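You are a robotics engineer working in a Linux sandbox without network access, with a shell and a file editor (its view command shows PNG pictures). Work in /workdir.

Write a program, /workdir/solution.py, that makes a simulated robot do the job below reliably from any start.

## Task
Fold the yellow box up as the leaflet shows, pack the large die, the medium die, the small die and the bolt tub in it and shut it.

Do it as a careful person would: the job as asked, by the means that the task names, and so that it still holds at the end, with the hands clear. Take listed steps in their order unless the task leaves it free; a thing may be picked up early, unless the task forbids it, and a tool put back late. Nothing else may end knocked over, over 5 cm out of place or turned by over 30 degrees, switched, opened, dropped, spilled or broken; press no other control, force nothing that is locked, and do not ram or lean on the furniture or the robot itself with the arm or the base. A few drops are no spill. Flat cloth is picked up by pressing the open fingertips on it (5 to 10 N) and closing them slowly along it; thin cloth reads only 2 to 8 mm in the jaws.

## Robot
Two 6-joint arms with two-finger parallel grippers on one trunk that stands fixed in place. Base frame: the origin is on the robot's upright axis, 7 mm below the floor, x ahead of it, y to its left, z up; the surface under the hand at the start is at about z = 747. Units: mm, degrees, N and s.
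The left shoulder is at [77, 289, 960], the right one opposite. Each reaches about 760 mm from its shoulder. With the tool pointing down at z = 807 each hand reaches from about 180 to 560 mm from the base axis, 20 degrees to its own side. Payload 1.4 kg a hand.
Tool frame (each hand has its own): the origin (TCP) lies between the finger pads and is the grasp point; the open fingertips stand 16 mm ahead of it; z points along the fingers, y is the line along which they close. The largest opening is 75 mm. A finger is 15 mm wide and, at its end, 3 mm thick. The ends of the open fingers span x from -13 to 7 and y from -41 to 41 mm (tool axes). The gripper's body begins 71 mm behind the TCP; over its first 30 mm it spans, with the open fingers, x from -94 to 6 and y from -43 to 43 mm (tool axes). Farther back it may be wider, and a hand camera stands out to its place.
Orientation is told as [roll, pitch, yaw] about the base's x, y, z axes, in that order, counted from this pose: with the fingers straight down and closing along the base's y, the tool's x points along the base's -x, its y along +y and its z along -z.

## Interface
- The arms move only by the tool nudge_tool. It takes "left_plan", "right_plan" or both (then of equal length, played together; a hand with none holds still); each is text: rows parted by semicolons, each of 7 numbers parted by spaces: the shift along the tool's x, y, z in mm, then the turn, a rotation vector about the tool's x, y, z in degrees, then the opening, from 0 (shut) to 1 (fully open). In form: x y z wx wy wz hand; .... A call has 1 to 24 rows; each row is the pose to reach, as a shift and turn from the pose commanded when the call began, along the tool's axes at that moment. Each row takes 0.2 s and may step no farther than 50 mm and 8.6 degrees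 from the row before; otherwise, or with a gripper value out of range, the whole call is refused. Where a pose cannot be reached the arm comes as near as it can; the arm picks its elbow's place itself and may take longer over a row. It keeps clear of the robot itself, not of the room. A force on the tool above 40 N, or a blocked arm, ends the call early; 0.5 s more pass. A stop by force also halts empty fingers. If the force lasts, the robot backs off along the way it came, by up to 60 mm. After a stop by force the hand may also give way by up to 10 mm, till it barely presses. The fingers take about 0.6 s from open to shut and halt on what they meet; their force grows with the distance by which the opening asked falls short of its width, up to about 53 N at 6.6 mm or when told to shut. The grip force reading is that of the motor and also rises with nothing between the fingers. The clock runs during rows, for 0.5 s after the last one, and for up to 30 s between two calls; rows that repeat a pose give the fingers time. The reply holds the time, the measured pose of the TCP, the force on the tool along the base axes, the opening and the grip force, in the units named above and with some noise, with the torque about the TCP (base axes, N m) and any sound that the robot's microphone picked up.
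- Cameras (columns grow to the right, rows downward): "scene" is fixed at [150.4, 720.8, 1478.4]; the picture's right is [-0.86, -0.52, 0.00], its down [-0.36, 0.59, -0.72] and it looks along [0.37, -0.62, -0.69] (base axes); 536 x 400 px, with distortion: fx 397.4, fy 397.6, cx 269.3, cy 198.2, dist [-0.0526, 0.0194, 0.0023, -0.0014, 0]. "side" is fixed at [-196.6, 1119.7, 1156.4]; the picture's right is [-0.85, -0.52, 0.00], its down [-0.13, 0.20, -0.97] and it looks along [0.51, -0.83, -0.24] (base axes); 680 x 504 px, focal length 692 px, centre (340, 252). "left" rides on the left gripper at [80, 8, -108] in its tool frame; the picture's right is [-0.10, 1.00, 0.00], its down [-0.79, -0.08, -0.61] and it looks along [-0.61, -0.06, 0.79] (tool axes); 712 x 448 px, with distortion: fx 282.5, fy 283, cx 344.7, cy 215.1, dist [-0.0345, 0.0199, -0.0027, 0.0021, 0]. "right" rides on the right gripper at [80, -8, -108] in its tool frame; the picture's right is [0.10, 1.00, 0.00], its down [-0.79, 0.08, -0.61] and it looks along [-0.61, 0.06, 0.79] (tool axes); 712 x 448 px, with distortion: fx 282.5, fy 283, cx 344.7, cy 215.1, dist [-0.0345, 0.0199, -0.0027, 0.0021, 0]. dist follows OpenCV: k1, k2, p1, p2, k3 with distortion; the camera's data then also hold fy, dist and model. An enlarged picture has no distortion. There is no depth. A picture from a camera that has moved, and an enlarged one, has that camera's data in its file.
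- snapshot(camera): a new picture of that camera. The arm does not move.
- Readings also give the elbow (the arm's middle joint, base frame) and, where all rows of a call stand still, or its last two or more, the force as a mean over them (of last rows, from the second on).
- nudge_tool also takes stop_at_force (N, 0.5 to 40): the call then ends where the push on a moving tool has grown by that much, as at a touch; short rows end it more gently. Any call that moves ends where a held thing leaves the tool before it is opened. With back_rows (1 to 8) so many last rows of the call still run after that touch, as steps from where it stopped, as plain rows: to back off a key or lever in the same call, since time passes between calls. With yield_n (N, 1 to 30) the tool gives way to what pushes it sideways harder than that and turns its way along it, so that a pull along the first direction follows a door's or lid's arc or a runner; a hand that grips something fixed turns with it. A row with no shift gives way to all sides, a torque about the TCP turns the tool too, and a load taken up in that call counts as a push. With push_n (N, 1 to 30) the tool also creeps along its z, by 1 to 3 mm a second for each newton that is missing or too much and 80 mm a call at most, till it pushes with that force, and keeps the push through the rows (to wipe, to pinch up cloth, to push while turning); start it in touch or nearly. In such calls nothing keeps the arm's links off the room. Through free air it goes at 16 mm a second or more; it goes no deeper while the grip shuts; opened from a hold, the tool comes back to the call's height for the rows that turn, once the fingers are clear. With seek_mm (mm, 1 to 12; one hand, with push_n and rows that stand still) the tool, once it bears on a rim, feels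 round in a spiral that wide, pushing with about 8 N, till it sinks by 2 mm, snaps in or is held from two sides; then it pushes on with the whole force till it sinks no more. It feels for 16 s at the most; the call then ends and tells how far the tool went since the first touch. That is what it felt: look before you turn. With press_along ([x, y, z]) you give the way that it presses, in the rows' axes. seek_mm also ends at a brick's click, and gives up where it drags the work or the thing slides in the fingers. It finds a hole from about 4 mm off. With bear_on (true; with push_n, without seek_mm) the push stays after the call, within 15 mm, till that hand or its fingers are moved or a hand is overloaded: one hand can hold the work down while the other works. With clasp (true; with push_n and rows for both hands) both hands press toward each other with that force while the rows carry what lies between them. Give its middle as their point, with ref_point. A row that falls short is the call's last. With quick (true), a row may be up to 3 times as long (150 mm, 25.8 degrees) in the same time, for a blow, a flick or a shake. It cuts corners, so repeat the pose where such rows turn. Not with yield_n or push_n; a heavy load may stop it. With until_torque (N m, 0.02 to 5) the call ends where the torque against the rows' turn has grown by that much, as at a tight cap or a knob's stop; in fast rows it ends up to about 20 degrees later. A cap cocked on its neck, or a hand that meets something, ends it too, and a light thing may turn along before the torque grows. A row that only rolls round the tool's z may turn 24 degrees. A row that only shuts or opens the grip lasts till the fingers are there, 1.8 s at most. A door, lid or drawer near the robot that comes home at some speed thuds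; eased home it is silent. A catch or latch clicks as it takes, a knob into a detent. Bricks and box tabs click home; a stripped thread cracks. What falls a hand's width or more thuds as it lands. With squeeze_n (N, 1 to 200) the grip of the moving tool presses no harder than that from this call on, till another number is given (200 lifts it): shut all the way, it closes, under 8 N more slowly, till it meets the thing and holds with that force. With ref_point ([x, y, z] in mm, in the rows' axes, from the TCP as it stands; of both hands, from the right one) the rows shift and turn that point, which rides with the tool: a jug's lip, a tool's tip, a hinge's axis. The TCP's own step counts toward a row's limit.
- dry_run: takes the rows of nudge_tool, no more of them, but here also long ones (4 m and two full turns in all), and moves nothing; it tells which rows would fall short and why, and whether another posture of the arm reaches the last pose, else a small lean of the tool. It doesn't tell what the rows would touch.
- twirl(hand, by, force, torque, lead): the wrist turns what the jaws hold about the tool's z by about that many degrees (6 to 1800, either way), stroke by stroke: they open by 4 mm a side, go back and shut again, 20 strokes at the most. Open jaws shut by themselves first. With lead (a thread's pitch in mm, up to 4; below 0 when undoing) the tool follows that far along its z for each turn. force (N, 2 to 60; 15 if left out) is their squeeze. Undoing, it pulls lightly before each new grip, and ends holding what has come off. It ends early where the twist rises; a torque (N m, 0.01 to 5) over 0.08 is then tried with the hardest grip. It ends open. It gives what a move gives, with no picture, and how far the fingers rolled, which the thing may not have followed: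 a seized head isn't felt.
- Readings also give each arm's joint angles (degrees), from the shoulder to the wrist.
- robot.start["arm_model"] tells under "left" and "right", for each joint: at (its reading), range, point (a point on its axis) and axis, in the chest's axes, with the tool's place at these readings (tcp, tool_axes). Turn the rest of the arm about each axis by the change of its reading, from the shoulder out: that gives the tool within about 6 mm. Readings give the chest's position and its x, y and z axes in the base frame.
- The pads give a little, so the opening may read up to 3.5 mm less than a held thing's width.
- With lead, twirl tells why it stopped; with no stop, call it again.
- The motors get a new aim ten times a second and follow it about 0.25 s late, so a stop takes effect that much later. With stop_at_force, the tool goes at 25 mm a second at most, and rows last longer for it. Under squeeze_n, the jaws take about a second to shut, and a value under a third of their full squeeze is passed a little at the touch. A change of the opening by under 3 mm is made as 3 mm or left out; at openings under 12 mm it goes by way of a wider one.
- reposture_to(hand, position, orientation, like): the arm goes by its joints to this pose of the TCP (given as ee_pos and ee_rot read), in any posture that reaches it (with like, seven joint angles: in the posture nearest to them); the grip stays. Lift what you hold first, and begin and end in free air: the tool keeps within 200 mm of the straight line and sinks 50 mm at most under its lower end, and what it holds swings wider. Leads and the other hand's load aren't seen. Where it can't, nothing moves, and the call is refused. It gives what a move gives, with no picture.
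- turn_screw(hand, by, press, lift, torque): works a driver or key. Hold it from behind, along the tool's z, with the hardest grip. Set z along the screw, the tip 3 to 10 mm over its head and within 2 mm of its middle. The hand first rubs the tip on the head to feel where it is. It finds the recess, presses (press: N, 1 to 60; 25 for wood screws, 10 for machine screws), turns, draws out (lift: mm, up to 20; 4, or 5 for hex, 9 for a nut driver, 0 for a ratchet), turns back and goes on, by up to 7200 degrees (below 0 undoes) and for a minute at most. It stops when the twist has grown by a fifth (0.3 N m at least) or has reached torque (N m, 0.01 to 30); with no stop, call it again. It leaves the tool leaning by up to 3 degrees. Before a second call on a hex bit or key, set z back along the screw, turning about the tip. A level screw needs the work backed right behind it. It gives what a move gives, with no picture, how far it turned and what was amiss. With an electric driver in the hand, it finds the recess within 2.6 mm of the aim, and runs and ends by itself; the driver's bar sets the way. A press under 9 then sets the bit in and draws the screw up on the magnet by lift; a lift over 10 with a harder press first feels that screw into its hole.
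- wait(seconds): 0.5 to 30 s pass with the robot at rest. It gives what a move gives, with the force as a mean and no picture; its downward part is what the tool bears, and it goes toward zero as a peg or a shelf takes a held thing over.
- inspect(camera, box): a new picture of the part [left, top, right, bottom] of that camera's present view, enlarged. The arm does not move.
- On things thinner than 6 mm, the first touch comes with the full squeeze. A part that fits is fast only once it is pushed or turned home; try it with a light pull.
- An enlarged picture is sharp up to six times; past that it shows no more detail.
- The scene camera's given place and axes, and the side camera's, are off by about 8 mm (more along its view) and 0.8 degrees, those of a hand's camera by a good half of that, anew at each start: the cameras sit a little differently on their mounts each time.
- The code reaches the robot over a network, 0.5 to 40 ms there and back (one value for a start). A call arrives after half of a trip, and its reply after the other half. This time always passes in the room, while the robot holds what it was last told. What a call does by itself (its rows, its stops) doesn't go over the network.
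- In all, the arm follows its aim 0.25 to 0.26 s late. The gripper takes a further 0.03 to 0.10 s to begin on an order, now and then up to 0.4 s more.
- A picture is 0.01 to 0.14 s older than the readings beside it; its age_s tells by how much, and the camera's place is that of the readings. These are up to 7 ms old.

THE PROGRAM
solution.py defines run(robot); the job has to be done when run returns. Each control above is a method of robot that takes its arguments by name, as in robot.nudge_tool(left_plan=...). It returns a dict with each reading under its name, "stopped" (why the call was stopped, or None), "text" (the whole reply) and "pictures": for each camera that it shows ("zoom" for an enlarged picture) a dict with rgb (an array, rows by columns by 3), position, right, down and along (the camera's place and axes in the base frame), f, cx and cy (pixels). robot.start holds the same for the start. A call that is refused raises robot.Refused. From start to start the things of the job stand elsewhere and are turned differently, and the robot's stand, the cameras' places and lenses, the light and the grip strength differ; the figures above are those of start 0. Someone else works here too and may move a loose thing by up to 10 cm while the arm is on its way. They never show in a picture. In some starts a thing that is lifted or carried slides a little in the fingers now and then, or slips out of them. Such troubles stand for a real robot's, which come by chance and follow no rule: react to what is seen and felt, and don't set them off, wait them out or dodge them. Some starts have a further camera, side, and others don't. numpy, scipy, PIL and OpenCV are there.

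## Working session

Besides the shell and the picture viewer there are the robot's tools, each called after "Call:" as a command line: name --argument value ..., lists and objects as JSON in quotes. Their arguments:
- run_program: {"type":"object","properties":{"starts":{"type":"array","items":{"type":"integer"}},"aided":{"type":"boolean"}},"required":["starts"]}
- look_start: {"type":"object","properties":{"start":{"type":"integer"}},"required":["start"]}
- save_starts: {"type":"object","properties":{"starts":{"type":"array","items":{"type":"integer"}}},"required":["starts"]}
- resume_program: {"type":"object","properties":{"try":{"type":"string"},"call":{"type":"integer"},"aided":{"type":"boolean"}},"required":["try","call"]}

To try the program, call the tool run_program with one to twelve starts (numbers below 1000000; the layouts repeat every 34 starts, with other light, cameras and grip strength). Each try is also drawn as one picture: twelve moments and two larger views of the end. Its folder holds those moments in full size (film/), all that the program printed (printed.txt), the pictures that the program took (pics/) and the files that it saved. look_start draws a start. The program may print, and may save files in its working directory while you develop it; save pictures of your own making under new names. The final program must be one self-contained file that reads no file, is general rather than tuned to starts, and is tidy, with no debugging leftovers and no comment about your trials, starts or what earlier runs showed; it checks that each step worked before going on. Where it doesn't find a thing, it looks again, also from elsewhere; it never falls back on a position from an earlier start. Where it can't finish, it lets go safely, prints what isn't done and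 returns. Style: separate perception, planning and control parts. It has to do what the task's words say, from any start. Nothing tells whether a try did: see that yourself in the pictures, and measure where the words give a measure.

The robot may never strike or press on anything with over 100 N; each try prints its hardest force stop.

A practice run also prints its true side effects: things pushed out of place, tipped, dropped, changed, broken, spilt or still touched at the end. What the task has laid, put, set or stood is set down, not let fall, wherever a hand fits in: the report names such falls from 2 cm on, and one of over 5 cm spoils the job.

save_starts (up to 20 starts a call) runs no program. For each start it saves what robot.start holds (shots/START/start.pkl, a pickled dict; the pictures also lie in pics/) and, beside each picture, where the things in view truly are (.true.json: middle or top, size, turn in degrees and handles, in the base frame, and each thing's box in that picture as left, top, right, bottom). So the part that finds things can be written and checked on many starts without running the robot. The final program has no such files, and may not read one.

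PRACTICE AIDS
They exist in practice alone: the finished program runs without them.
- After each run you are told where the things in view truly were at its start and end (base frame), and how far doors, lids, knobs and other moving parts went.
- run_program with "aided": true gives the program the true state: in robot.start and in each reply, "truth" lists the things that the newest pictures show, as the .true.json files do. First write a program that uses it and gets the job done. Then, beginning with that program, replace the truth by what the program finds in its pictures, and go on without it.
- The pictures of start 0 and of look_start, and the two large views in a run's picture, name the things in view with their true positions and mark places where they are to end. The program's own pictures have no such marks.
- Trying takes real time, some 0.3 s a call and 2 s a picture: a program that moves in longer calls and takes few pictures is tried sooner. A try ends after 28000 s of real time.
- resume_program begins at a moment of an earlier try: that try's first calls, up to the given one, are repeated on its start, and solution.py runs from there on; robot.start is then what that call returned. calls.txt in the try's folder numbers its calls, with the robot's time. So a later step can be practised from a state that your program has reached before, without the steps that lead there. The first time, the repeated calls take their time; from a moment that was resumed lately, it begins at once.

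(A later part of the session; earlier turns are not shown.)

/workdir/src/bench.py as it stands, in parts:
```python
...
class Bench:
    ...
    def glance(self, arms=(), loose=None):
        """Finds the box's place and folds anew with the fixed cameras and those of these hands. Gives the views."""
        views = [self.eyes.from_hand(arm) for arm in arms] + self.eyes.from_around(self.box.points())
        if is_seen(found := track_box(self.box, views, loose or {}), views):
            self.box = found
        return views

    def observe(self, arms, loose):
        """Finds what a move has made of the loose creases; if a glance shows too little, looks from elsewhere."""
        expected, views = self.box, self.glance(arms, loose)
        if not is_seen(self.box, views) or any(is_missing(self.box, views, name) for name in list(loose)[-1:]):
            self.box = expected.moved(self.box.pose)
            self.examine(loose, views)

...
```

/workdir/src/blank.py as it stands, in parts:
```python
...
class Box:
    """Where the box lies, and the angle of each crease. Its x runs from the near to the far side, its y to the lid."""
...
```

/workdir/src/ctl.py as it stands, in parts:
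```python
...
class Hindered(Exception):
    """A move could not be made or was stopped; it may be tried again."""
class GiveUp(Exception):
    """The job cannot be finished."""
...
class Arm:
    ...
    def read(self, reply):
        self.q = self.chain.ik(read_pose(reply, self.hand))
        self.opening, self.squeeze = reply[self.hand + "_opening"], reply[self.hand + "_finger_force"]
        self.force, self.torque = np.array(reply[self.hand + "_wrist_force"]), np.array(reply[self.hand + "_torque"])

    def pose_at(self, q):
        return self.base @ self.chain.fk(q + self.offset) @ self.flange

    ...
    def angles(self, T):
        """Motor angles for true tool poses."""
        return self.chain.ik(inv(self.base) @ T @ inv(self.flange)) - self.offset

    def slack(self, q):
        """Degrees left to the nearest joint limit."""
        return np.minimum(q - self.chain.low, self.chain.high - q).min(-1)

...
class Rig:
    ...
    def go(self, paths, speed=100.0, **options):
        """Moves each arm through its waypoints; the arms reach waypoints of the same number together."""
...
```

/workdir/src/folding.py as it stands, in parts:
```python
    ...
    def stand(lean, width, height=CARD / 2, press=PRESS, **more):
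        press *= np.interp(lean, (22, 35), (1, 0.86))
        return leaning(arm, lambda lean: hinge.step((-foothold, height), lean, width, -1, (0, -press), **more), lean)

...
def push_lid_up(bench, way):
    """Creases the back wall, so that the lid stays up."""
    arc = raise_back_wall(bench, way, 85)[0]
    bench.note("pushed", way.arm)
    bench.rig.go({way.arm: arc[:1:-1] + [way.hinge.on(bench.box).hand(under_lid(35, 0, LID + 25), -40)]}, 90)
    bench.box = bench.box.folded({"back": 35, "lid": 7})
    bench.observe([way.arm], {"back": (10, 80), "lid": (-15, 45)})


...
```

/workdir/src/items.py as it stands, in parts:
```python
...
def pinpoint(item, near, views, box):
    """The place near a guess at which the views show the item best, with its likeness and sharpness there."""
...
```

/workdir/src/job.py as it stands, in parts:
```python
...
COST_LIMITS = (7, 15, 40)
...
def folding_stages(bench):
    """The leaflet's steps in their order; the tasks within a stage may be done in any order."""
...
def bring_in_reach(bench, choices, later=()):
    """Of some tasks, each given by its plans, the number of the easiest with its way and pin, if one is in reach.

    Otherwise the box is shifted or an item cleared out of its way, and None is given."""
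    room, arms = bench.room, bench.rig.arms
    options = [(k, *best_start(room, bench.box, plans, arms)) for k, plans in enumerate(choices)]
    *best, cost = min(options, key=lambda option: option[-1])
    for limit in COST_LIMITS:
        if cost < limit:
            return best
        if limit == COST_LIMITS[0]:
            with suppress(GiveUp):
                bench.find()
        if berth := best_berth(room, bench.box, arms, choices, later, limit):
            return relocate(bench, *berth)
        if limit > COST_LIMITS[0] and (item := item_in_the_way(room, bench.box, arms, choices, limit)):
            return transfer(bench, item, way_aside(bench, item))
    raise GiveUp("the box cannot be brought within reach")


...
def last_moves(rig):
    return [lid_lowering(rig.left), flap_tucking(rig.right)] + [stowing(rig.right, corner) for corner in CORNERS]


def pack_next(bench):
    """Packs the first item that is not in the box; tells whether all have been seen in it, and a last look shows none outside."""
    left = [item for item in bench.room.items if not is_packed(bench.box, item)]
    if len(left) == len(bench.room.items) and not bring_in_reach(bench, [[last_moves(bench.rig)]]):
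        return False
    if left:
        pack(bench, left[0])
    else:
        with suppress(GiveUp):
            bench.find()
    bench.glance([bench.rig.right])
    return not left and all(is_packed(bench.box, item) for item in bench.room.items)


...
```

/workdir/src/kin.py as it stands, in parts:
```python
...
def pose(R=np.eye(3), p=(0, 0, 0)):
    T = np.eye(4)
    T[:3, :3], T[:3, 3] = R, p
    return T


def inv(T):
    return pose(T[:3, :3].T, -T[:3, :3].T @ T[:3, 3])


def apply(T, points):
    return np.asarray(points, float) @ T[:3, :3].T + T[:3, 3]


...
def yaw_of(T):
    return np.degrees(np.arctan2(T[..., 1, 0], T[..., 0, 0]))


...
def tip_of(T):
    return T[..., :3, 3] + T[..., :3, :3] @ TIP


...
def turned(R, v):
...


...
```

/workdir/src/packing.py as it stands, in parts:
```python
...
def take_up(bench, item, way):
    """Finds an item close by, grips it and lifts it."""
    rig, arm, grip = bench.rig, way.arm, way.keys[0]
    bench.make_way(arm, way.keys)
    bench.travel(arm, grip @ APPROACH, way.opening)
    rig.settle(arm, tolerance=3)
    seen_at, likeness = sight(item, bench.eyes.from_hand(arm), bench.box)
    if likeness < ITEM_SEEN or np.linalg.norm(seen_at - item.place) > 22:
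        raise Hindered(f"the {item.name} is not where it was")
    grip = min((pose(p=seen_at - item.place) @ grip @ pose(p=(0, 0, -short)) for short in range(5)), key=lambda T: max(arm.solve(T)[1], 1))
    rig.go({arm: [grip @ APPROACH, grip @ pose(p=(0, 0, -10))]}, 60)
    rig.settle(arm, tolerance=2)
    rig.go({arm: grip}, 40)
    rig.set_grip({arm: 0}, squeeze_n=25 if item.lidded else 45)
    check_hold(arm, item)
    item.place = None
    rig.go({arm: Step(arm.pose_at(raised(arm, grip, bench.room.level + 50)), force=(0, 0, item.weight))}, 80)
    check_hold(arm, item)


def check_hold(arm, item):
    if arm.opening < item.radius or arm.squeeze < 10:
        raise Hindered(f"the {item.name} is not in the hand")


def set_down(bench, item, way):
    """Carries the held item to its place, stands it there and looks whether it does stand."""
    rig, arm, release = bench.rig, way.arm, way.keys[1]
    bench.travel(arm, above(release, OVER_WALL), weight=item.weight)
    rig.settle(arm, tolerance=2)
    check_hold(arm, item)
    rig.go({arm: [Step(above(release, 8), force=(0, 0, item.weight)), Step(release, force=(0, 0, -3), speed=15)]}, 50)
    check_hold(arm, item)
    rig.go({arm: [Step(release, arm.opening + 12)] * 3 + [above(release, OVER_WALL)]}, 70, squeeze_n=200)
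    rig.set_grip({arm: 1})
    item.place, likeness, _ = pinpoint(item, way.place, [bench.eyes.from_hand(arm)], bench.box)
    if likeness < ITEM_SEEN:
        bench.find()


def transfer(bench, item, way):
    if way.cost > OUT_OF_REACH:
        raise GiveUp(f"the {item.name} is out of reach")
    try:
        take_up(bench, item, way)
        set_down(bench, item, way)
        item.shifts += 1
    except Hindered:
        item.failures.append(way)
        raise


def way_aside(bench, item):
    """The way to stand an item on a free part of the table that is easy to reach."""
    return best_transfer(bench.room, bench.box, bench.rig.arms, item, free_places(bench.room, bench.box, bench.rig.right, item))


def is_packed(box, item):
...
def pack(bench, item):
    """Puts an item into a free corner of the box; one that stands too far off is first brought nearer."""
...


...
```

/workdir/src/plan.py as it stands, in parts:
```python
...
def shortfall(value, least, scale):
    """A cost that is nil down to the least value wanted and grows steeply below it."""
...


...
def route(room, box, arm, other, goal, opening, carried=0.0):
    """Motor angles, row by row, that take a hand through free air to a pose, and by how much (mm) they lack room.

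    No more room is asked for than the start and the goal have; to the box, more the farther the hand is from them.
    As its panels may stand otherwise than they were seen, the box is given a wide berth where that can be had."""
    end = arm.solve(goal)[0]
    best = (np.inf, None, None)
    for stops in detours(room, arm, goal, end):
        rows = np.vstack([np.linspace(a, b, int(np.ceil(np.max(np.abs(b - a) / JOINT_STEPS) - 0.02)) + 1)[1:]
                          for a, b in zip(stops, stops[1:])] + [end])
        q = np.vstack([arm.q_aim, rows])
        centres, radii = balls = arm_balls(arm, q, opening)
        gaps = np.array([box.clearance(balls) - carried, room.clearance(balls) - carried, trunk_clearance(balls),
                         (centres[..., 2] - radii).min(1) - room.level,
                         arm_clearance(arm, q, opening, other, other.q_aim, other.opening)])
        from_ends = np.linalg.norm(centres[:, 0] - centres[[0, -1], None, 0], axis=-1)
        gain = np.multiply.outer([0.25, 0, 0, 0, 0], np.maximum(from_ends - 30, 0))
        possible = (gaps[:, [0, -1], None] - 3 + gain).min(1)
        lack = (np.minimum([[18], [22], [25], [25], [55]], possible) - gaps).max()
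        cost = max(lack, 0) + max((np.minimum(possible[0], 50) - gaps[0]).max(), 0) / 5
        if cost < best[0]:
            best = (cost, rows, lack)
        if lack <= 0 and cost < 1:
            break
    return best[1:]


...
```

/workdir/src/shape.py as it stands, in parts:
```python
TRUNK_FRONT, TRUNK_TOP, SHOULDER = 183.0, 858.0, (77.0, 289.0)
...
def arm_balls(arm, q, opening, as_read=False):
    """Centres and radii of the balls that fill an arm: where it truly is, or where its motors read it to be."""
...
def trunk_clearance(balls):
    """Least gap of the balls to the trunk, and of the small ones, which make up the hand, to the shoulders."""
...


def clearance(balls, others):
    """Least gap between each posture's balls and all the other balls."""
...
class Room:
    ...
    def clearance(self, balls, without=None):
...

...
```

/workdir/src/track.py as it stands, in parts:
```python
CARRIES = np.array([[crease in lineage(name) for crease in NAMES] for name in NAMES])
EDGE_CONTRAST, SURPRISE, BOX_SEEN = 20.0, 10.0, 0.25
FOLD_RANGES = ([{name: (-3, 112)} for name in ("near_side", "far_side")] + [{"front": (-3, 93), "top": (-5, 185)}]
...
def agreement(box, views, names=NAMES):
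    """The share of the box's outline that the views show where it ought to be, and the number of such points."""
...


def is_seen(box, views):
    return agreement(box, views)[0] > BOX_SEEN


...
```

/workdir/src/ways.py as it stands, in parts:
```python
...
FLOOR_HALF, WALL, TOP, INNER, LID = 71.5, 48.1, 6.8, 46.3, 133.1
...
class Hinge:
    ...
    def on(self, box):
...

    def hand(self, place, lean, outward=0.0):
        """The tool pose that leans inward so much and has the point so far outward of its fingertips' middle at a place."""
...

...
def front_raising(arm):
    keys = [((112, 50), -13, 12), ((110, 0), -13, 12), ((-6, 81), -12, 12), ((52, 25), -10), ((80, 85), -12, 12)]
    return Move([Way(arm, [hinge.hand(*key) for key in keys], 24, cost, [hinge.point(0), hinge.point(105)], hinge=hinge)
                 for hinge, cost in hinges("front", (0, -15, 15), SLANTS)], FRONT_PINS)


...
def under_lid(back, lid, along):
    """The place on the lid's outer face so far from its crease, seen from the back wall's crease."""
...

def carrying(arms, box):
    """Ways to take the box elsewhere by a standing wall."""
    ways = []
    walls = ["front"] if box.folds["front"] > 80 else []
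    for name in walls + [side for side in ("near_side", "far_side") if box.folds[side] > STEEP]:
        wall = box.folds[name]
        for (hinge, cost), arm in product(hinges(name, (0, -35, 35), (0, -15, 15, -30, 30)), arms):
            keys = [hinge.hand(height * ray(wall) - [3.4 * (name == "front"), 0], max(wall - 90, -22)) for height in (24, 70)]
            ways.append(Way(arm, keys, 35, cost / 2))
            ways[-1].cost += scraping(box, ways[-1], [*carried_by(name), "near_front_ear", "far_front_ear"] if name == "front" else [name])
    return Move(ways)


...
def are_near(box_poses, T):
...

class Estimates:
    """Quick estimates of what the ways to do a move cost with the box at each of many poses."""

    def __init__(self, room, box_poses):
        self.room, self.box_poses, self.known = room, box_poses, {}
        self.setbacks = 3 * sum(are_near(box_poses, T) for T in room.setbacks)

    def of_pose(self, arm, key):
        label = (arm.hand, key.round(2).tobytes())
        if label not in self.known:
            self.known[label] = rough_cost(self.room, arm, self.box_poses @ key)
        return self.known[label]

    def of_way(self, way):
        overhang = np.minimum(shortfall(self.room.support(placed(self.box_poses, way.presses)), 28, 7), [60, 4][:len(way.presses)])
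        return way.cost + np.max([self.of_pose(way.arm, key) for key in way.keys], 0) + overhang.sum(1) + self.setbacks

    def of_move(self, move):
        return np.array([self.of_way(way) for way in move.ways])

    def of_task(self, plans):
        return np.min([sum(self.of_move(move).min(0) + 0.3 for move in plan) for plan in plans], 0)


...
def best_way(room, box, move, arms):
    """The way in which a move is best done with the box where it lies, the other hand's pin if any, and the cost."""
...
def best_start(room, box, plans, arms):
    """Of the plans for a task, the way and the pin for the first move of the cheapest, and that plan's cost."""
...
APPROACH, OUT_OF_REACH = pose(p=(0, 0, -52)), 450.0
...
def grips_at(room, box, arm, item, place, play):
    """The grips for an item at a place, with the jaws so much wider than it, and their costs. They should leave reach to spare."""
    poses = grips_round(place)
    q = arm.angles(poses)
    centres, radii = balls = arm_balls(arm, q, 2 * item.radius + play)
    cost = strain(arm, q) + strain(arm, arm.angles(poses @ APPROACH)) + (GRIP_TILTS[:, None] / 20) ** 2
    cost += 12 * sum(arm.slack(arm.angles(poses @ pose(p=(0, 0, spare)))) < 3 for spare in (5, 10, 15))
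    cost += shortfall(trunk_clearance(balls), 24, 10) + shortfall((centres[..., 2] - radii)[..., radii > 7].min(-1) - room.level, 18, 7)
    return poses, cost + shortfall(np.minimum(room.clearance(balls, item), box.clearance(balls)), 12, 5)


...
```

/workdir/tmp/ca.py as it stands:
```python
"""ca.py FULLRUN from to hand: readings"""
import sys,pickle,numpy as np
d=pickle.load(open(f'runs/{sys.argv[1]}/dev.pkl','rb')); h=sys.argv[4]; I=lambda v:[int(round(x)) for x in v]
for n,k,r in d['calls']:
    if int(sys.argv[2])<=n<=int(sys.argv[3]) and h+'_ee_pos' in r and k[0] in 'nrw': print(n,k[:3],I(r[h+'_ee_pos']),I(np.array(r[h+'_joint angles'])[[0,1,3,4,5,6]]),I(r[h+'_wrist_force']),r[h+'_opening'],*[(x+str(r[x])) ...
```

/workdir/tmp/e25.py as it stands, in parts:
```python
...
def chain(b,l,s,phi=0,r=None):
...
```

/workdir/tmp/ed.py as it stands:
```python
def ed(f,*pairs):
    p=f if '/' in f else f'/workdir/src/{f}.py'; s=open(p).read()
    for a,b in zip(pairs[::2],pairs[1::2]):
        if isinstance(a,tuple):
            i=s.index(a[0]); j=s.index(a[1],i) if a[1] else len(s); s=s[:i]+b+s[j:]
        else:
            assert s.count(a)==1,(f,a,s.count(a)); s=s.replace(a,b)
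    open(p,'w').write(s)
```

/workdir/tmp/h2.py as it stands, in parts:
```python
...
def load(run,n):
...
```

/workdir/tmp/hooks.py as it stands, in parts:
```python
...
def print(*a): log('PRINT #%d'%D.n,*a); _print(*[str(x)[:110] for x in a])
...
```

```bash
cd /workdir; sed -n '120,200p' tmp/hooks.py | cut -c1-230; cat > tmp/w.py <<'EOF'
exec(open('/workdir/tmp/h2.py').read())
K=sorted(pickle.load(open('/workdir/runs/162_start692/dev.pkl','rb'))['states']); print(K[-22:])
for n in [k for k in K if 385<k<600]:
    b,d=load('162_start692',n); arms=b.rig.arms; R=b.rig.right
    m=front_raising(R); w,p,c=best_way(b.room,b.box,m,arms)
    q=R.angles(b.box.pose@w.keys)
    print(n,'cost %.1f pin %.1f way %.1f'%(c,p.cost,w.cost),'slack',R.slack(q),'trunk',trunk_clearance(arm_balls(R,q,24)),trunk_clearance(arm_balls(R,q,24,as_read=True)))
print(R.chain.low,R.chain.high)
for run in sorted(glob.glob('/workdir/runs/1[4-6]*')):
    if not os.path.exists(run+'/dev.pkl') or 'robot\'s body' not in open(run+'/dev.txt').read(): continue
    d=pickle.load(open(run+'/dev.pkl','rb')); b,_=load(run.split('/')[-1],min(d['states']))
    for n,k,r in d['calls']:
        for key,v in r.items():
            if 'out of reach' in key and 'body' in str(v):
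                a=b.rig.right if key.startswith('right') else b.rig.left; a.read(r); B=arm_balls(a,a.q,a.opening,as_read=True); g=B[0][:,0]-TRUNK_FRONT-B[1]
                k=np.maximum(g,B[0][:,2]-TRUNK_TOP-B[1]).argmin()
                print(run[14:],n,a.hand,a.q,'%.0f'%trunk_clearance(B),k-len(g),B[0][k],str(v)[-32:])
EOF
python tmp/w.py
```

```text
        b.room=Room(*r[0]); b.room.items=[Item(n) for n in ITEM_PROFILES]
        for i,d in zip(b.room.items,r[1]): i.place=d['place']
        b.box=Box(*STATE['box']); b.rests=STATE['rests']; b.eyes.corrections=STATE['corr']; b.eyes.gains=STATE.get('gains',b.eyes.gains); D.M=STATE['M']; D.level=b.room.level
        b.glance(); return
    old(b)
    log('survey #%d t=%.0f wall %.0f'%(D.n,D.t,time.time()-D.t0),len(D.res),'rms',np.sqrt(((D.res*[1.5,1.5,1.5,.35,.35,.35])**2).mean(0)),list(b.eyes.corrections),b.box.pose[:3,3],'%.0f'%yaw_of(b.box.pose))
@wrap(None,'fold_next')
def _(old,b,stage,later):
    if STATE and STATE.get('left',99)<len(later): return True
    D.left=len(later); checkpoint(b)
    if any(t.label==STOP for t in stage): raise SystemError('dev stop')
    return old(b,stage,later)
for _n in('pack_next','shut_next'):
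    @wrap(None,_n)
    def _(old,b,_n=_n):
        if STATE and STATE.get('left',99)==-2 and _n[0]=='p': return True
        D.left=-1-(_n[0]=='s'); checkpoint(b); log('#%d t=%.0f %s -'%(D.n,D.t,_n[:4]))
        if STOP==_n[:4]: raise SystemError('dev stop')
        return old(b)
@wrap(None,'perform')
def _(old,b,task,way,pin):
    h=getattr(way,'hinge',None)
    log('#%d t=%.0f/%.0f %s %s'%(D.n,D.t,time.time()-D.t0,task.label,way.arm.hand[0]),(h.along,h.flip,h.slant) if h else (way.flip,way.lead,way.goal),'' if pin is None else 'pin %s tilt %.0f'%(tip_of(pin.keys[0])[:2],np.degrees(np
    return old(b,task,way,pin)
@wrap(None,'relocate')
def _(old,b,way,T): log('#%d t=%.0f %s %s to (%.0f,%.0f,%.0f)'%(D.n,D.t,'carry',way.arm.hand[0],*T[:2,3],yaw_of(T))); return old(b,way,T)
@wrap(None,'run')
def _(old,robot):
    global STATE
    R=Rec(robot); STATE=BLOB and pickle.loads(zlib.decompress(base64.b64decode(BLOB[min(BLOB,key=lambda k:abs(k[0]-robot.start['t']) if 't' in robot.start else min(abs(x-sum(p['position'])) for x in k[1] for p in robot.start['pict
    if STATE:
        if BUMP and STATE['left']>=5: STATE['left']+=BUMP
        R.start=deepcopy(STATE['start']); D.n=STATE['n']; D.truth=STATE['truth'] if CHEAT else {}
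        for p in R.start['pictures'].values(): p['rgb']=np.zeros(p['rgb'],np.uint8)
    if DROP and not STATE and int(abs(sum(R.start['pictures']['scene']['position']))*10)%2: R.start=dict(R.start,pictures={c:p for c,p in R.start['pictures'].items() if c!='side'})
    D.start=dict(R.start,pictures={c:dict(p,rgb=p['rgb'].shape) for c,p in R.start['pictures'].items()})
    try: old(R)
    except SystemError: pass
    except Exception: log(traceback.format_exc()[-900:]); _print('CRASH',traceback.format_exc()[-300:])
    finally:
        log('END #%d t=%.0f wall %.0f'%(D.n,D.t,time.time()-D.t0)); pickle.dump(dict(obs=D.obs,states=D.states,calls=D.calls,M=D.M),open('dev.pkl','wb'))
[322, 340, 362, 371, 394, 449, 472, 492, 512, 550, 599, 618, 660, 713, 737, 791, 816, 850, 874, 896, 939, 994]
394 cost 9.4 pin 0.9 way 0.0 slack [20.5 20.5 12.2 21.6 21.2] trunk [30.3 31.  56.9 48.1 41.6] [18.9 19.7 54.2 34.6 37.3]
449 cost 6.9 pin 0.9 way 0.0 slack [20.5 20.6 13.6 21.7 21.3] trunk [29.3 30.  56.9 47.1 40.6] [18.  18.8 53.2 33.6 36.3]
472 cost 3.9 pin 0.9 way 1.9 slack [22.  22.  22.8 22.4 22.2] trunk [39.6 19.1 56.9 43.5 56.9] [29.4 24.7 56.9 49.1 49.2]
492 cost 4.0 pin 0.9 way 1.9 slack [21.9 21.9 22.7 22.3 22.2] trunk [39.8 19.1 56.9 43.5 56.9] [29.6 24.8 56.9 49.1 49.4]
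512 cost 4.2 pin 0.9 way 1.9 slack [21.8 21.9 22.6 22.2 22.1] trunk [39.9 19.1 56.9 43.5 56.9] [29.7 24.8 56.9 49.1 49.6]
550 cost 5.4 pin 0.9 way 0.6 slack [18.  18.  19.7 18.8 18.5] trunk [28.2 11.1 56.9 35.3 49.4] [17.4 17.5 56.9 41.6 41.1]
599 cost 3.4 pin 0.9 way 1.9 slack [21.6 21.6 22.5 22.  21.9] trunk [39.5 19.1 56.9 43.5 56.9] [29.3 24.8 56.9 49.1 49.3]
[-148.  -88.   21.  -88.    2. -118.] [173. 118. 175.  88. 178. 118.]
147_start113 734 left [-24.3  29.3 133.   43.7  53.8 -30.8] 8 -16 [159.  376.9 882.5] short by 5.0 mm and 1.0 degrees)
147_start113 735 left [-24.3  29.4 133.2  43.2  53.5 -30.6] 6 -16 [158.8 376.2 880.9] hort by 24.0 mm and 4.0 degrees)
147_start113 807 left [-35.1  29.3 132.5  43.8  53.9 -30.8] 7 -16 [144.9 395.8 882.4] short by 6.0 mm and 1.0 degrees)
147_start113 808 left [-35.1  29.2 132.6  43.5  53.8 -30.6] 7 -16 [145.  395.2 882. ] hort by 22.0 mm and 4.0 degrees)
147_start113 857 left [-35.1  29.5 132.1  44.6  53.7 -31.6] 8 -16 [145.1 397.  882.7] short by 8.0 mm and 1.0 degrees)
147_start113 858 left [-35.2  29.5 132.5  43.7  53.4 -31.3] 6 -16 [144.4 395.8 880.6] hort by 19.0 mm and 4.0 degrees)
147_start113 933 left [-47.2  32.5 126.7  47.7  55.6 -32.4] 8 -16 [134.1 430.5 883.1] hort by 11.0 mm and 0.0 degrees)
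162_start692 521 right [ 60.4  43.2 100.7  21.9  82.2 100.1] 18 -16 [161.5 139.5 893.2] short by 5.0 mm and 2.0 degrees)
162_start692 574 right [ 60.2  43.4 100.4  22.8  81.4  99.6] 19 -16 [161.9 137.8 893.8] hort by 15.0 mm and 3.0 degrees)
162_start692 761 right [57.9 48.  96.1 22.  70.4 97.6] 27 -79 [211.  143.8 750.9] short by 4.0 mm and 1.0 degrees)
162_start692 909 right [60.2 44.3 98.5 23.4 81.9 99.3] 18 -16 [165.3 143.  893.3] short by 7.0 mm and 2.0 degrees)
162_start692 965 right [58.5 46.9 97.8 21.1 71.5 98.4] 24 -79 [208.3 142.1 751. ] short by 8.0 mm and 1.0 degrees)
```

```bash
cd /workdir && cat > tmp/w.py <<'EOF'
exec(open('/workdir/tmp/h2.py').read())
for run,n0,n1,n2 in (('162_start695',667,669,670),('162_start691',757,759,761)):
    d=pickle.load(open(f'/workdir/runs/{run}/dev.pkl','rb')); b,_=load(run,max(k for k in d['states'] if k<n0)); C={c[0]:c[2] for c in d['calls']}
    o=[o for o in d['obs'] if o.get('n')==n0 and 'true_folds' in o][0]; T=Box(o['true_pose'],o['true_folds']); nx=[o for o in d['obs'] if o.get('n',0)>n0 and 'loose' in o][0]; E=Box(nx['pose'],nx['folds'])
    L,R=b.rig.arms; L.read(C[n2]); goal=L.pose.copy()
    for a in (L,R): a.read(C[n1]); a.q_aim=a.q.copy()
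    rows,lack=route(b.room,E,L,R,goal,75); q=np.vstack([L.q,rows]); B=arm_balls(L,q,75)
    print(run,'lack %.1f'%lack,[round(E.folds[k]) for k in('back','lid','flap')],[round(T.folds[k]) for k in('back','lid','flap')]); print(' exp',E.clearance(B).round()); print(' true',T.clearance(B).round()); print(' tips',*[apply(inv(T.pose),tip_of(L.pose_at(x))).round() for x in q[::2]])
EOF
python tmp/w.py; grep -n "^def bending" -A16 src/ways.py; grep -n "def clearance" -A8 src/shape.py src/blank.py | sed -n '11,40p'
```

```text
162_start695 lack -0.3 [35, 7, 52] [38, 0, 51]
 exp [ 3.  6. 26. 26. 27. 30. 34. 39. 45. 30. 15.  6.  1.  9. 30. 45. 46. 39. 32. 32.]
 true [-0.  8. 30. 28. 28. 29. 32. 36. 41. 27. 16. 11. -1. 18. 38. 50. 51. 43. 36. 36.]
 tips [ -3. 243. 117.] [ -3. 243. 160.] [  3. 255. 158.] [ 13. 266. 158.] [ 25. 276. 160.] [ 24. 239. 159.] [ 18. 202. 159.] [  8. 166. 159.] [ -6. 131. 160.] [ -6. 131. 130.]
162_start691 lack -3.0 [35, 7, 53] [38, 0, 58]
 exp [ 2.  7. 30. 55. 65. 65. 65. 65. 61. 55. 52. 54. 63. 65. 65. 65. 65. 65. 56. 41. 26. 26.]
 true [ 1. 13. 36. 53. 64. 65. 65. 65. 63. 58. 56. 59. 65. 65. 65. 65. 65. 65. 62. 48. 32. 32.]
 tips [  1. 242. 120.] [  8. 238. 166.] [  6. 239. 215.] [  0. 237. 236.] [  2. 224. 229.] [  5. 206. 226.] [  7. 180. 227.] [  4. 149. 234.] [  2. 127. 217.] [  2. 125. 171.] [  0. 131. 127.]
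85:def bending(arms, name, steepest):
86-    """Ways to bend a panel that stands at up to this angle; a low one may be begun with less lean where the reach is short."""
87-    ways, alongs = [], (200, 184, 216) if "wing" in name else (0, -40, 40)
88-    for (hinge, cost), arm, lean in product(hinges(name, alongs, SLANTS), arms, (35, 28) if steepest <= STEEP else [35]):
89-        keys = [((-20, 50), 0, -37), ((-20, 0), -7, -37), ((-20, 0), lean, -30), ((-foothold_for(name, steepest), 0), lean, -30)]
90-        ways.append(Way(arm, [hinge.hand(*key) for key in keys], JAWS, cost + 35 - lean,
91-                        [hinge.point(-20), hinge.point(LENGTHS[name] + 4)], hinge=hinge, lean=lean))
92-    return Move(ways)
93-
94-
95-def springs_back_to(angle):
96-    return 0.61 * angle - 8
97-
98-
99-def ear_grip(name, side, angle, heading, flip):
100-    """The tool pose in the box frame with the jaws round an ear from above; they may be turned farther than the ear."""
101-    wall = PANELS[name][0]
src/shape.py:80:    def clearance(self, balls, without=None):
src/shape.py-81-        return (self.distance(balls[0], without) - balls[1]).min(-1)
src/shape.py-82-
src/shape.py-83-    def places(self, inset):
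src/shape.py-84-        """Points of the table at least so far inside its edge."""
src/shape.py-85-        cells = self.CELLS[(self.inset > inset) & (self.CELLS[..., 0] > TRUNK_FRONT + 20)]
src/shape.py-86-        return np.c_[cells, np.full(len(cells), self.level)]
--
src/blank.py:123:    def clearance(self, balls, without=()):
src/blank.py-124-        """From balls to the parts of the box that stand up."""
src/blank.py-125-        points = self.points(without)
src/blank.py-126-        points = np.vstack([points[points[:, 2] > self.pose[2, 3] + 8], np.zeros(3)])
src/blank.py-127-        return (np.minimum(cKDTree(points).query(balls[0], distance_upper_bound=120)[0], 120) - balls[1]).min(-1)
```

```bash
cd /workdir && python tmp/ca.py 162_start691 757 766 right;python tmp/ca.py 162_start691 761 766 left;  python tmp/nv.py 430 162_start691:756:757:762 162_start695:667:671
```

```text
758 nud [428, -30, 824] [31, 50, 70, 53, 72, -10] [2, 0, -1] 0.0 
759 nud [233, -399, 949] [-24, -8, 119, 68, 91, -25] [3, 0, 1] 74.9 
760 nud [233, -399, 949] [-24, -8, 119, 68, 91, -25] [3, 0, 1] 74.9 
761 nud [233, -399, 949] [-24, -8, 119, 68, 91, -25] [4, 0, 1] 74.9 
763 nud [233, -399, 949] [-24, -8, 119, 68, 91, -25] [3, 0, 1] 74.9 
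764 nud [233, -399, 949] [-24, -8, 119, 68, 91, -25] [4, 0, 1] 74.9 
765 nud [397, 4, 838] [39, 30, 102, 18, 79, -5] [-4, -4, 0] 74.9 
761 nud [361, 125, 885] [29, 4, 125, 25, 76, -48] [0, 2, 2] 75.0 
763 nud [233, 400, 945] [-24, -7, 119, 68, 90, -28] [0, 0, 2] 75.0 
764 nud [233, 400, 945] [-24, -7, 119, 68, 90, -28] [1, -1, 1] 75.0 
765 nud [233, 400, 945] [-24, -7, 119, 68, 90, -28] [1, 0, 2] 75.0 
756 [449.0, 26.0, 744.0] 41.0 0; 757 [449.0, 26.0, 744.0] 41.0 0; 762 [503.0, -33.0, 746.0] 41.0 2; 667 [444.0, 155.0, 744.0] 20.0 0; 671 [463.0, 87.0, 744.0] 35.0 0; 
```

View /workdir/tmp/m.png

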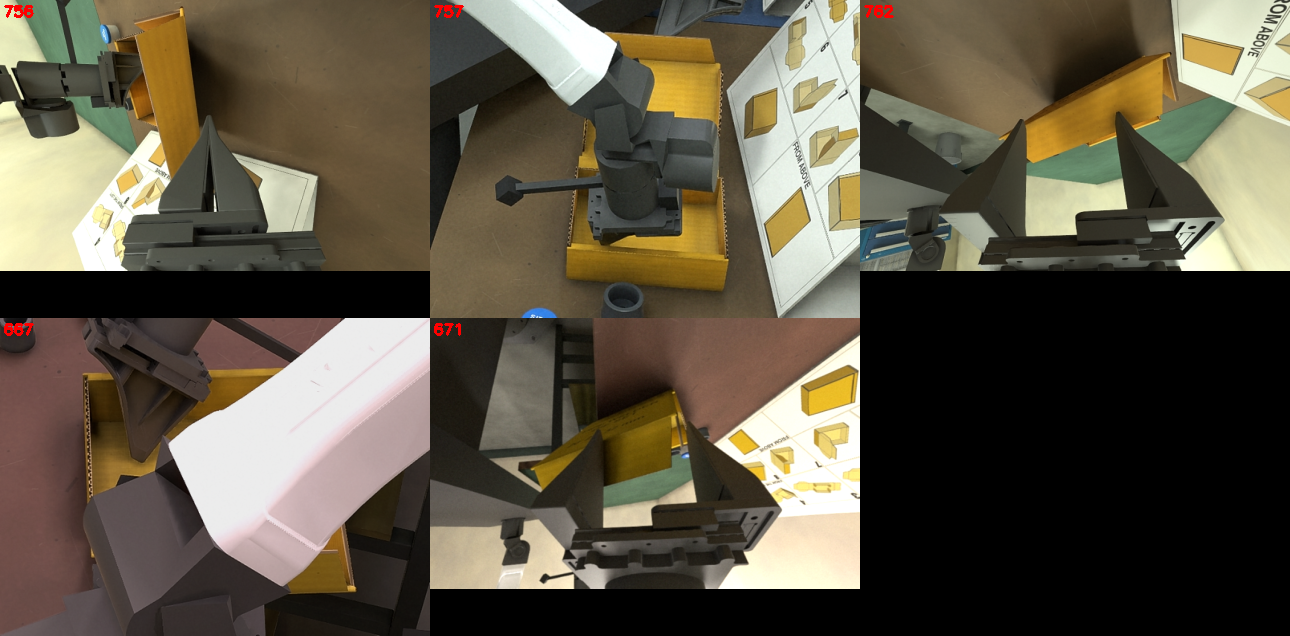

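```bash
cd /workdir && cat > tmp/e.py <<'EOF'
exec(open('tmp/ed.py').read())
ed('folding',
'''    bench.rig.go({way.arm: arc[:1:-1] + [way.hinge.on(bench.box).hand(under_lid(35, 0, LID + 25), -40)]}, 90)
''','''    leaving = [way.hinge.on(bench.box).hand(place, -40) for place in (under_lid(35, 0, LID + 25), (205, 110))]
    bench.rig.go({way.arm: arc[:1:-1] + leaving}, 90)
''')
ed('plan',
"more the farther the hand is from them","more the farther the hand has to go from them",
'''        from_ends = np.linalg.norm(centres[:, 0] - centres[[0, -1], None, 0], axis=-1)
        gain = np.multiply.outer([0.25, 0, 0, 0, 0], np.maximum(from_ends - 30, 0))
''','''        gone = np.r_[0, np.linalg.norm(np.diff(centres[:, 0], axis=0), axis=1).cumsum()]
        gain = np.multiply.outer([0.25, 0, 0, 0, 0], np.maximum([gone - 30, gone[-1] - gone - 30], 0))
''')
ed('ways',
"keys = [((112, 50), -13, 12), ((110, 0), -13, 12), ((-6, 81), -12, 12), ((52, 25), -10), ((80, 85), -12, 12)]",
"keys = [(place, -12, 12) for place in ((112, 50), (115, -12), (75, -30), (-14, 84), (80, 85))] + [((52, 25), -10)]",
'''class Estimates:''','''def hemming(room, box_poses):
    """Cost of poses in which the box's walls leave the fingers no room round an item."""
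    cost = np.zeros(len(box_poses))
    for item in room.items:
        local = np.abs(turned(np.swapaxes(box_poses[:, :3, :3], 1, 2), item.place - box_poses[:, :3, 3]))
        cost += shortfall(np.abs((local[:, :2] - OUTER_HALF).max(1)) - item.radius, 30, 10)
    return cost


class Estimates:''',
"self.setbacks = 3 * sum(are_near(box_poses, T) for T in room.setbacks)","self.of_place = 3 * sum(are_near(box_poses, T) for T in room.setbacks) + hemming(room, box_poses)",
"+ self.setbacks","+ self.of_place",
'''    return poses, cost + shortfall(np.minimum(room.clearance(balls, item), box.clearance(balls)), 12, 5)
''','''    cost += 60 * (box.clearance(arm_balls(arm, q, 2 * item.radius)) < 1)
    return poses, cost + shortfall(np.minimum(room.clearance(balls, item), box.clearance(balls)), 12, 5)
''',
"\n\n\ndef carrying(","\nOUTER_HALF = (88.0, 73.0)\n\n\ndef carrying(")
ed('track',
"EDGE_CONTRAST, SURPRISE, BOX_SEEN = 20.0, 10.0, 0.25","EDGE_CONTRAST, SURPRISE, BOX_SEEN, BOX_SURE = 20.0, 10.0, 0.25, 0.52",
'''def is_seen(box, views):
    return agreement(box, views)[0] > BOX_SEEN''','''def is_seen(box, views, least=BOX_SEEN):
    return agreement(box, views)[0] > least''')
ed('bench',"if not is_seen(self.box, views) or any(","if not is_seen(self.box, views, BOX_SURE) or any(")
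ed('job',"    bench.glance([bench.rig.right])\n","    bench.observe([bench.rig.right], {})\n",
"if limit > COST_LIMITS[0] and (item","if (limit > COST_LIMITS[0] or room.setbacks) and (item")
ed('packing',
'''"""Finds an item close by, grips it and lifts it."""''','''"""Finds an item close by, grips it and lifts it. Gives the pose in which it was gripped."""''',
'''80)
    check_hold(arm, item)


def check_hold(arm, item):
    if arm.opening < item.radius or arm.squeeze < 10:
        raise Hindered(f"the {item.name} is not in the hand")


def set_down(bench, item, way):
    """Carries the held item to its place, stands it there and looks whether it does stand."""
    rig, arm, release = bench.rig, way.arm, way.keys[1]
''','''80)
    return grip


def check_hold(arm, item):
    if not item.radius < arm.opening < 2 * item.radius + 3 or arm.squeeze < 10:
        raise Hindered(f"the hand does not hold the {item.name}, or not that alone")


def set_down(bench, arm, item, release, place):
    """Carries the held item to a place, stands it there and looks whether it does stand."""
    rig = bench.rig
    check_hold(arm, item)
''',
"pinpoint(item, way.place,","pinpoint(item, place,",
('def transfer(','def way_aside'),'''def transfer(bench, item, way):
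    """Takes an item to another place; if it does not get there, it is stood back where it was."""
    if way.cost > OUT_OF_REACH:
        raise GiveUp(f"the {item.name} is out of reach")
    origin, grip = item.place, None
    try:
        grip = take_up(bench, item, way)
        set_down(bench, way.arm, item, way.keys[1], way.place)
        item.shifts += 1
    except Hindered:
        item.failures.append(way)
        if grip is not None:
            set_down(bench, way.arm, item, grip, origin)
        raise


''')
EOF
python tmp/e.py; sed -n '/^def transfer/,/^def is_packed/p' src/packing.py; grep -n "def turned" -A4 src/kin.py; grep -n "FLOOR_HALF\b.*=\|^[A-Z_, ]* = " src/blank.py | head -8 | cut -c1-150; python tmp/w.py
```

```text
def transfer(bench, item, way):
    """Takes an item to another place; if it does not get there, it is stood back where it was."""
    if way.cost > OUT_OF_REACH:
        raise GiveUp(f"the {item.name} is out of reach")
    origin, grip = item.place, None
    try:
        grip = take_up(bench, item, way)
        set_down(bench, way.arm, item, way.keys[1], way.place)
        item.shifts += 1
    except Hindered:
        item.failures.append(way)
        if grip is not None:
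            set_down(bench, way.arm, item, grip, origin)
        raise


def way_aside(bench, item):
    """The way to stand an item on a free part of the table that is easy to reach."""
    return best_transfer(bench.room, bench.box, bench.rig.arms, item, free_places(bench.room, bench.box, bench.rig.right, item))


def is_packed(box, item):
124:def turned(R, v):
125-    return (R @ np.asarray(v)[..., None])[..., 0]
126-
127-
128-class Chain:
1:CARD = 3.0
36:PANELS = blank_panels()
37:NAMES = list(PANELS)
38:SLOTS = [[(a, -67.3), (a, -62.8), (b, -62.8), (b, -67.3)] for a, b in ((29, 66), (-66, -29))]
58:PANEL_MAP = panel_map()
80:RIM_PANEL, RIM_BEYOND, RIM_POINT, RIM_NORMAL = rims()
103:PANEL_POINTS = panel_points()
162_start695 lack -3.0 [35, 7, 52] [38, 0, 51]
 exp [ 3.  8. 30. 54. 65. 65. 65. 65. 59. 57. 62. 65. 65. 65. 65. 65. 58. 45. 32. 32.]
 true [-0. 10. 34. 58. 65. 65. 65. 65. 61. 61. 65. 65. 65. 65. 65. 65. 63. 49. 36. 36.]
 tips [ -3. 243. 117.] [  5. 245. 164.] [  5. 245. 213.] [ -1. 231. 235.] [ -4. 205. 231.] [ -4. 178. 231.] [ -5. 148. 236.] [ -3. 130. 218.] [ -1. 129. 173.] [ -6. 131. 130.]
162_start691 lack -3.0 [35, 7, 53] [38, 0, 58]
 exp [ 2.  7. 30. 55. 65. 65. 65. 65. 61. 55. 52. 54. 63. 65. 65. 65. 65. 65. 56. 41. 26. 26.]
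 true [ 1. 13. 36. 53. 64. 65. 65. 65. 63. 58. 56. 59. 65. 65. 65. 65. 65. 65. 62. 48. 32. 32.]
 tips [  1. 242. 120.] [  8. 238. 166.] [  6. 239. 215.] [  0. 237. 236.] [  2. 224. 229.] [  5. 206. 226.] [  7. 180. 227.] [  4. 149. 234.] [  2. 127. 217.] [  2. 125. 171.] [  0. 131. 127.]
```

```bash
cd /workdir && cat > tmp/br.py <<'EOF'
"""br.py RUN:call:label ...: what bring_in_reach decides at a checkpoint"""
exec(open('/workdir/tmp/h2.py').read())
relocate=lambda b,w,T:print('  carry',w.arm.hand,T[:2,3],round(yaw_of(T)))
transfer=lambda b,i,w:print('  transfer',i.name,w.place,round(w.cost))
for a in sys.argv[1:]:
    run,n,label=a.split(':'); b,d=load(run,int(n)); b.find=lambda:None; t0=time.time()
    T=sum(folding_stages(b),[]); L=[t.label for t in T]; F=b.box.folds
    ch,later=([[last_moves(b.rig)]],[]) if label=='pack' else ([T[L.index(label)].plans(F)],[t.plans(F) for t in T[L.index(label)+1:]])
    print(a,b.box.pose[:2,3],round(yaw_of(b.box.pose)),'cost %.1f'%best_start(b.room,b.box,ch[0],b.rig.arms)[2],'hem',hemming(b.room,b.box.pose[None])); r=bring_in_reach(b,ch,later)
    if r and label=='pack': pack(b,b.room.items[0])
    print('  stay' if r else '','%.0fs'%(time.time()-t0))
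EOF
python tmp/br.py 162_start692:394:front 162_start692:472:front 162_start695:684:pack 162_start691:767:pack; grep -E "^#|move#" runs/162_start692/dev.txt | head -24 | cut -c1-70 | tr '\n' ';'; for s in 696 698; do grep -B3 -A3 "PRINT.*Trying" runs/162_start$s/dev.txt | grep -v "^   \[" | cut -c1-130; done
```

```text
162_start692:394:front [384.8 239.6] -20 cost 21.6 hem [0.]
  transfer medium die [ 366.  -186.   739.6] 0
 6s
162_start692:472:front [337.9 260.3] -39 cost 78.0 hem [0.]
  transfer medium die [ 354.  -174.   739.6] 0
 6s
162_start695:684:pack [468.   90.5] 35 cost inf hem [66.5]
  transfer medium die [498.  -78.  739.1] 25
 10s
162_start691:767:pack [499.8 -34.2] 41 cost inf hem [93.3]
  transfer large die [ 372.  -198.   739.6] 0
 28s
#66 t=114/119 far_side l (0, -1, 0) ;#81 t=150/155 far_side l (0, 1, 0) ;#97 t=187/193 far_side l (0, 1, 0) ;#110 t=211/223 far_side l (0, 1, 0) ;#122 t=233/248 far_side l (0, 1, 0) ;#135 t=255/276 far_side l (0, 1, 0) ;#148 t=279/304 far_side l (0, 1, 0) ;#160 t=300/327 far_side l (0, 1, 0) ;#172 t=322/361 near_side l (0, 1, 0) ;#190 t=364/423 near_side l (0, 1, 0) ;#201 t=383/454 near_side l (0, 1, 0) ;#212 t=401/480 near_side l (0, 1, 0) ;#233 t=444/526 near_side l (0, -1, 0) ;#246 t=483/559 near_side l (0, -1, 0) ;#270 t=523/603 near_back_ear l (-1, 0, 174.0) pin [   0. -152.] tilt 1;#287 t=563/655 far_back_ear l (1, 0, 174.0) pin [  55. -152.] tilt 10;#305 t=603/711 far_back_ear l (1, 0, 174.0) pin [  55. -152.] tilt 10;#322 t=634/757 far_front_ear l (1, 48, 160.0) pin [  55. -152.] tilt 4;#340 t=669/802 near_front_ear l (-1, 24, 160.0) pin [  55. -152.] tilt;#385 t=767 carry l to (385,240,-20);#407 t=817/985 front r (0, 1, 0) pin [ 0. 42.] tilt 20;#461 t=945 carry l to (340,260,-40);#472 t=966/1130 front r (15, -1,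 -20) pin [ 0. 42.] tilt 20;#492 t=1008/1174 front r (15, -1, -20) pin [ 0. 42.] tilt 20;  see#522 (428,129,-21) nw=30 agree 0.89/349
#522 t=1162/1377 near_wing l (184, -1, -10) 
PRINT #528 Trying again: stopped in row 24 (left hand): the force on the tool passed its limit at 44 N (the readings are from afte
  see#542 (427,129,-19)  agree 0.94/691
  examined#542 front=90 top=90 inner=90 flap=61 ns=90 nfe=90 nbe=92 nw=36 fs=90 ffe=90 fbe=90
   find#544 1 ['s2', 'm2', 'l2', 'b1']
--
   find#550 4 ['s3', 'm3', 'l6', 'b2']
#550 t=1222/1432 near_wing l (200, -1, -10) 
PRINT #559 Trying again: stopped in row 2 (left hand): the force on the tool passed its limit at 60 N (the readings are from after
  see#574 (428,128,-19)  agree 0.78/576
  examined#574 front=90 top=90 inner=90 flap=61 ns=90 nfe=90 nbe=92 nw=80 fs=90 ffe=90 fbe=90 WAS nw=36
   find#576 1 ['s2', 'm2', 'l2', 'b1']
  see#262 (351,153,49) fbe=86 agree 0.84/724
#263 t=509/627 near_front_ear r (-1, 0, 160.0) pin [ 55. 160.] tilt 0
  see#272 (351,153,49)  agree 0.79/495
PRINT #279 Trying again: the right hand falls 12 mm short of its path
  see#293 (351,153,49)  agree 0.78/1096 TRUE nfe=81 SEEN nfe=-2
  examined#293 ns=76 nfe=81 nbe=-11 fs=80 ffe=-9 fbe=88 WAS nfe=-2
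--
   rolling#506 tip [ -8.7 -73.1  20.6] dev [ -8.7 -12.3 -28.2] op 42.0 front=88 top=97 inner=55 fs=90
PRINT #512 Trying again: stopped in row 15 (left hand): the force on the tool passed its limit at 40 N (the readings are from afte
  see#527 (370,62,19)  agree 0.63/729 TRUE front=90 top=78 inner=101 ns=89 nfe=90 fs=89 ffe=90 SEEN front=42 top=30 inner=14 ns=82
  examined#527 front=42 top=31 inner=15 ns=88 nfe=84 nbe=93 fs=88 ffe=82 fbe=89 WAS ns=82 fs=79
   find#531 2 ['s2', 'm1', 'l2', 'b2']
```

```bash
cd /workdir; python tmp/ca.py 162_start696 523 529 left | cut -c1-90; python tmp/ca.py 162_start696 551 560 left | cut -c1-90; grep -v "find#" runs/162_start698/dev.txt | sed -n '/examined#527/,+12p' | cut -c1-150; sed -n '/^def roll_front/,/^def flap_grip/p' src/folding.py | head -60; grep -n "clicked" src/*.py | cut -c1-140
```

```text
523 nud [419, 326, 808] [7, 26, 118, 33, 100, -103] [-5, 1, 0] 74.9 
524 nud [420, 326, 781] [7, 30, 119, 28, 100, -103] [1, 1, 1] 74.9 
525 nud [422, 325, 783] [7, 30, 119, 28, 100, -103] [1, 0, -2] 74.9 
526 nud [414, 325, 757] [7, 34, 120, 24, 100, -104] [2, -1, 25] 74.9 
527 nud [420, 322, 755] [8, 34, 119, 24, 100, -103] [-4, 0, 26] 65.5 
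528 nud [426, 323, 765] [10, 66, 66, 84, 106, -93] [2, -1, 3] 31.6 stopped in row 24 (left
529 nud [424, 323, 768] [10, 66, 67, 84, 106, -92] [-10, 3, 9] 47.2 
551 nud [396, 453, 850] [-15, 25, 106, 44, 97, -71] [4, 2, 0] 74.1 
552 nud [424, 339, 815] [5, 25, 117, 34, 100, -105] [4, 0, -2] 74.1 
553 nud [423, 339, 784] [5, 30, 118, 28, 100, -105] [2, 0, 2] 74.1 
554 nud [423, 340, 786] [5, 29, 118, 28, 100, -104] [1, 1, -3] 74.1 
555 nud [413, 339, 755] [5, 34, 120, 24, 100, -103] [2, 0, 24] 74.1 
556 nud [421, 336, 754] [5, 35, 118, 24, 100, -103] [-2, -1, 26] 55.0 
557 nud [448, 327, 755] [9, 68, 61, 82, 106, -98] [-5, 0, 22] 20.7 
558 nud [449, 327, 751] [9, 69, 60, 82, 106, -97] [-17, 1, 27] 10.9 
559 nud [449, 329, 760] [9, 69, 60, 83, 106, -92] [-3, -1, 8] 19.1 stopped in row 2 (left 
560 nud [450, 331, 765] [9, 68, 61, 83, 107, -93] [-1, -1, 5] 34.3 
  examined#527 front=42 top=31 inner=15 ns=88 nfe=84 nbe=93 fs=88 ffe=82 fbe=89 WAS ns=82 fs=79
#538 t=1089/1281 roll r (-20, -1, 0) pin [ 0. 42.] tilt 20
  see#545 (370,62,19)  agree 0.73/359 TRUE front=90 top=78 inner=101 nfe=90 SEEN front=42 top=31 inner=15 nfe=82
   rolling#553 tip [-38.8 -86.7  12. ] dev [-18.8 -26.2 -41.9] op 43.6 front=90 top=79 inner=100
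   [557] click, click 
   pinched#558 tip [-26.1 -70.9   7.5] dev [ -6.1  -1.8 -10. ] op 8.4 front=90 top=89 inner=92
   pinched#563 tip [-26.2 -71.3   7.2] dev [ -6.2  -2.1 -10.3] op 8.4 front=90 top=94 inner=87
  see#569 (372,59,19)  agree 0.89/444
#570 t=1142/1349 far_wing l (184, 1, 20) 
  see#582 (375,59,20) fw=1 agree 0.96/646
#582 t=1173/1392 far_wing l (184, 1, 10) 
  see#595 (375,59,20) fw=20 agree 0.95/672
#595 t=1200/1426 far_wing l (184, 1, 10) 
def roll_front(bench, way):
    """Rolls the inner wall down over the ears and locks its tabs in the floor."""
    rig, arm, hinge = bench.rig, way.arm, way.hinge.on(bench.box)
    top = min(0.92 * bench.box.folds["roll"], 50)
    start = np.array([bench.box.folds["front"], top, bench.box.folds["roll"] - top])
    rig.heard = ""
    (lay_over if sum(start[1:]) < 115 else lay_over_again)(bench, arm, hinge, start)
    bench.note("rolling", arm)
    if (hinge.place_of(arm, -1)[0] < (0, ROLLED)).all():
        lock_tabs(bench, arm, hinge)
    else:
        rig.go({arm: [arm.pose, hinge.step((0, 80), -10, 50), hinge.step((40, 115), 0, 50)]}, 50)
    bench.observe([arm], {} if rig.clicked else {"front": (0, 92), "top": (0, 185)})


def lock_tabs(bench, arm, hinge):
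    """Pinches the double wall with the hand leaning out and rolls it upright, so that the inner pad drives the tabs home."""
    def astride(lean, width, down=0):
        return leaning(arm, lambda lean: hinge.step((20 * sind(lean) - TOP / 2, 16), lean, width, force=(0, -down)), lean)

    rig = bench.rig
    rig.go({arm: astride(-10, 28 if hinge.place_of(arm, 1)[0][1] > 8 else arm.opening)}, 30)
    for more in (0, 0, 0, 3, 3, 6, 6, 9, 9, 3, 0):
        last, more = rig.clicked, more * (not rig.clicked)
        rig.go({arm: astride(-16 - more, 28 + more)}, 40)
        rig.set_grip({arm: 0})
        rig.go({arm: [astride(lean, 0, 10 + more) for lean in (-8, -8, -3, -3, 3 + more, 3 + more)]}, 30)
        bench.note("pinched", arm)
        missed = not 2 * CARD < arm.opening < INNER / 2
        rig.go({arm: [astride(0, 0, 3), astride(0, 13, 3), astride(0, 26)]}, 40)
        if last or missed:
            break
    rig.go({arm: [astride(0, 32), above(astride(0, 32).T, 70)]}, 60)
    if not missed:
        bench.box = bench.box.folded(dict.fromkeys(LOCKED, 90))


def lift_lid(bench, way, goal=62.0):
    """Takes the flap by its faces and lifts the lid and the back wall off the table."""
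    rig, arm, box = bench.rig, way.arm, bench.box
    start, rest, grip = box.folds["back"], springs_back_to(goal), partial(flap_grip, way.hinge, way.lean, box)
    bench.travel(arm, grip(start, 60), 30)
    rig.settle(arm, tolerance=2)
    rig.go({arm: grip(start)}, 50)
    rig.set_grip({arm: 0}, squeeze_n=25)
    rig.go({arm: [grip(back) for back in np.linspace(start, goal, 8)[1:]]}, 80)
    bench.note("lifted", arm)
    rig.go({arm: [grip(back) for back in np.linspace(goal, rest, 4)[1:]]
            + [Step(grip(rest), width) for width in (10, 20, 30)] + [grip(rest, 70)]}, 80, squeeze_n=200)
    bench.box = box.folded({"back": rest - 8})
    bench.observe([arm], {"back": (0, 60), "lid": (-15, 45), "flap": (20, 90)})


def on_lid(hinge, back, lid, along, lean=-40, force=(0, 0)):
    """The waypoint with shut fingers on the lid's outer face, so far from its crease."""
    return hinge.step(under_lid(back, lid, along), lean, 4, -1, force, jaws=0)


def raise_back_wall(bench, way, goal):
    """Shut fingers behind the lid push till the back wall stands. Gives their path, the lid's angle and their place on it."""
src/bench.py:138:            found = review_folds(track_box(self.box, views, loose or {}), views, LOCKED if self.rig.clicked else [])
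src/ctl.py:105:    def clicked(self):
src/folding.py:245:    bench.observe([arm], {} if rig.clicked else {"front": (0, 92), "top": (0, 185)})
src/folding.py:256:        last, more = rig.clicked, more * (not rig.clicked)
```

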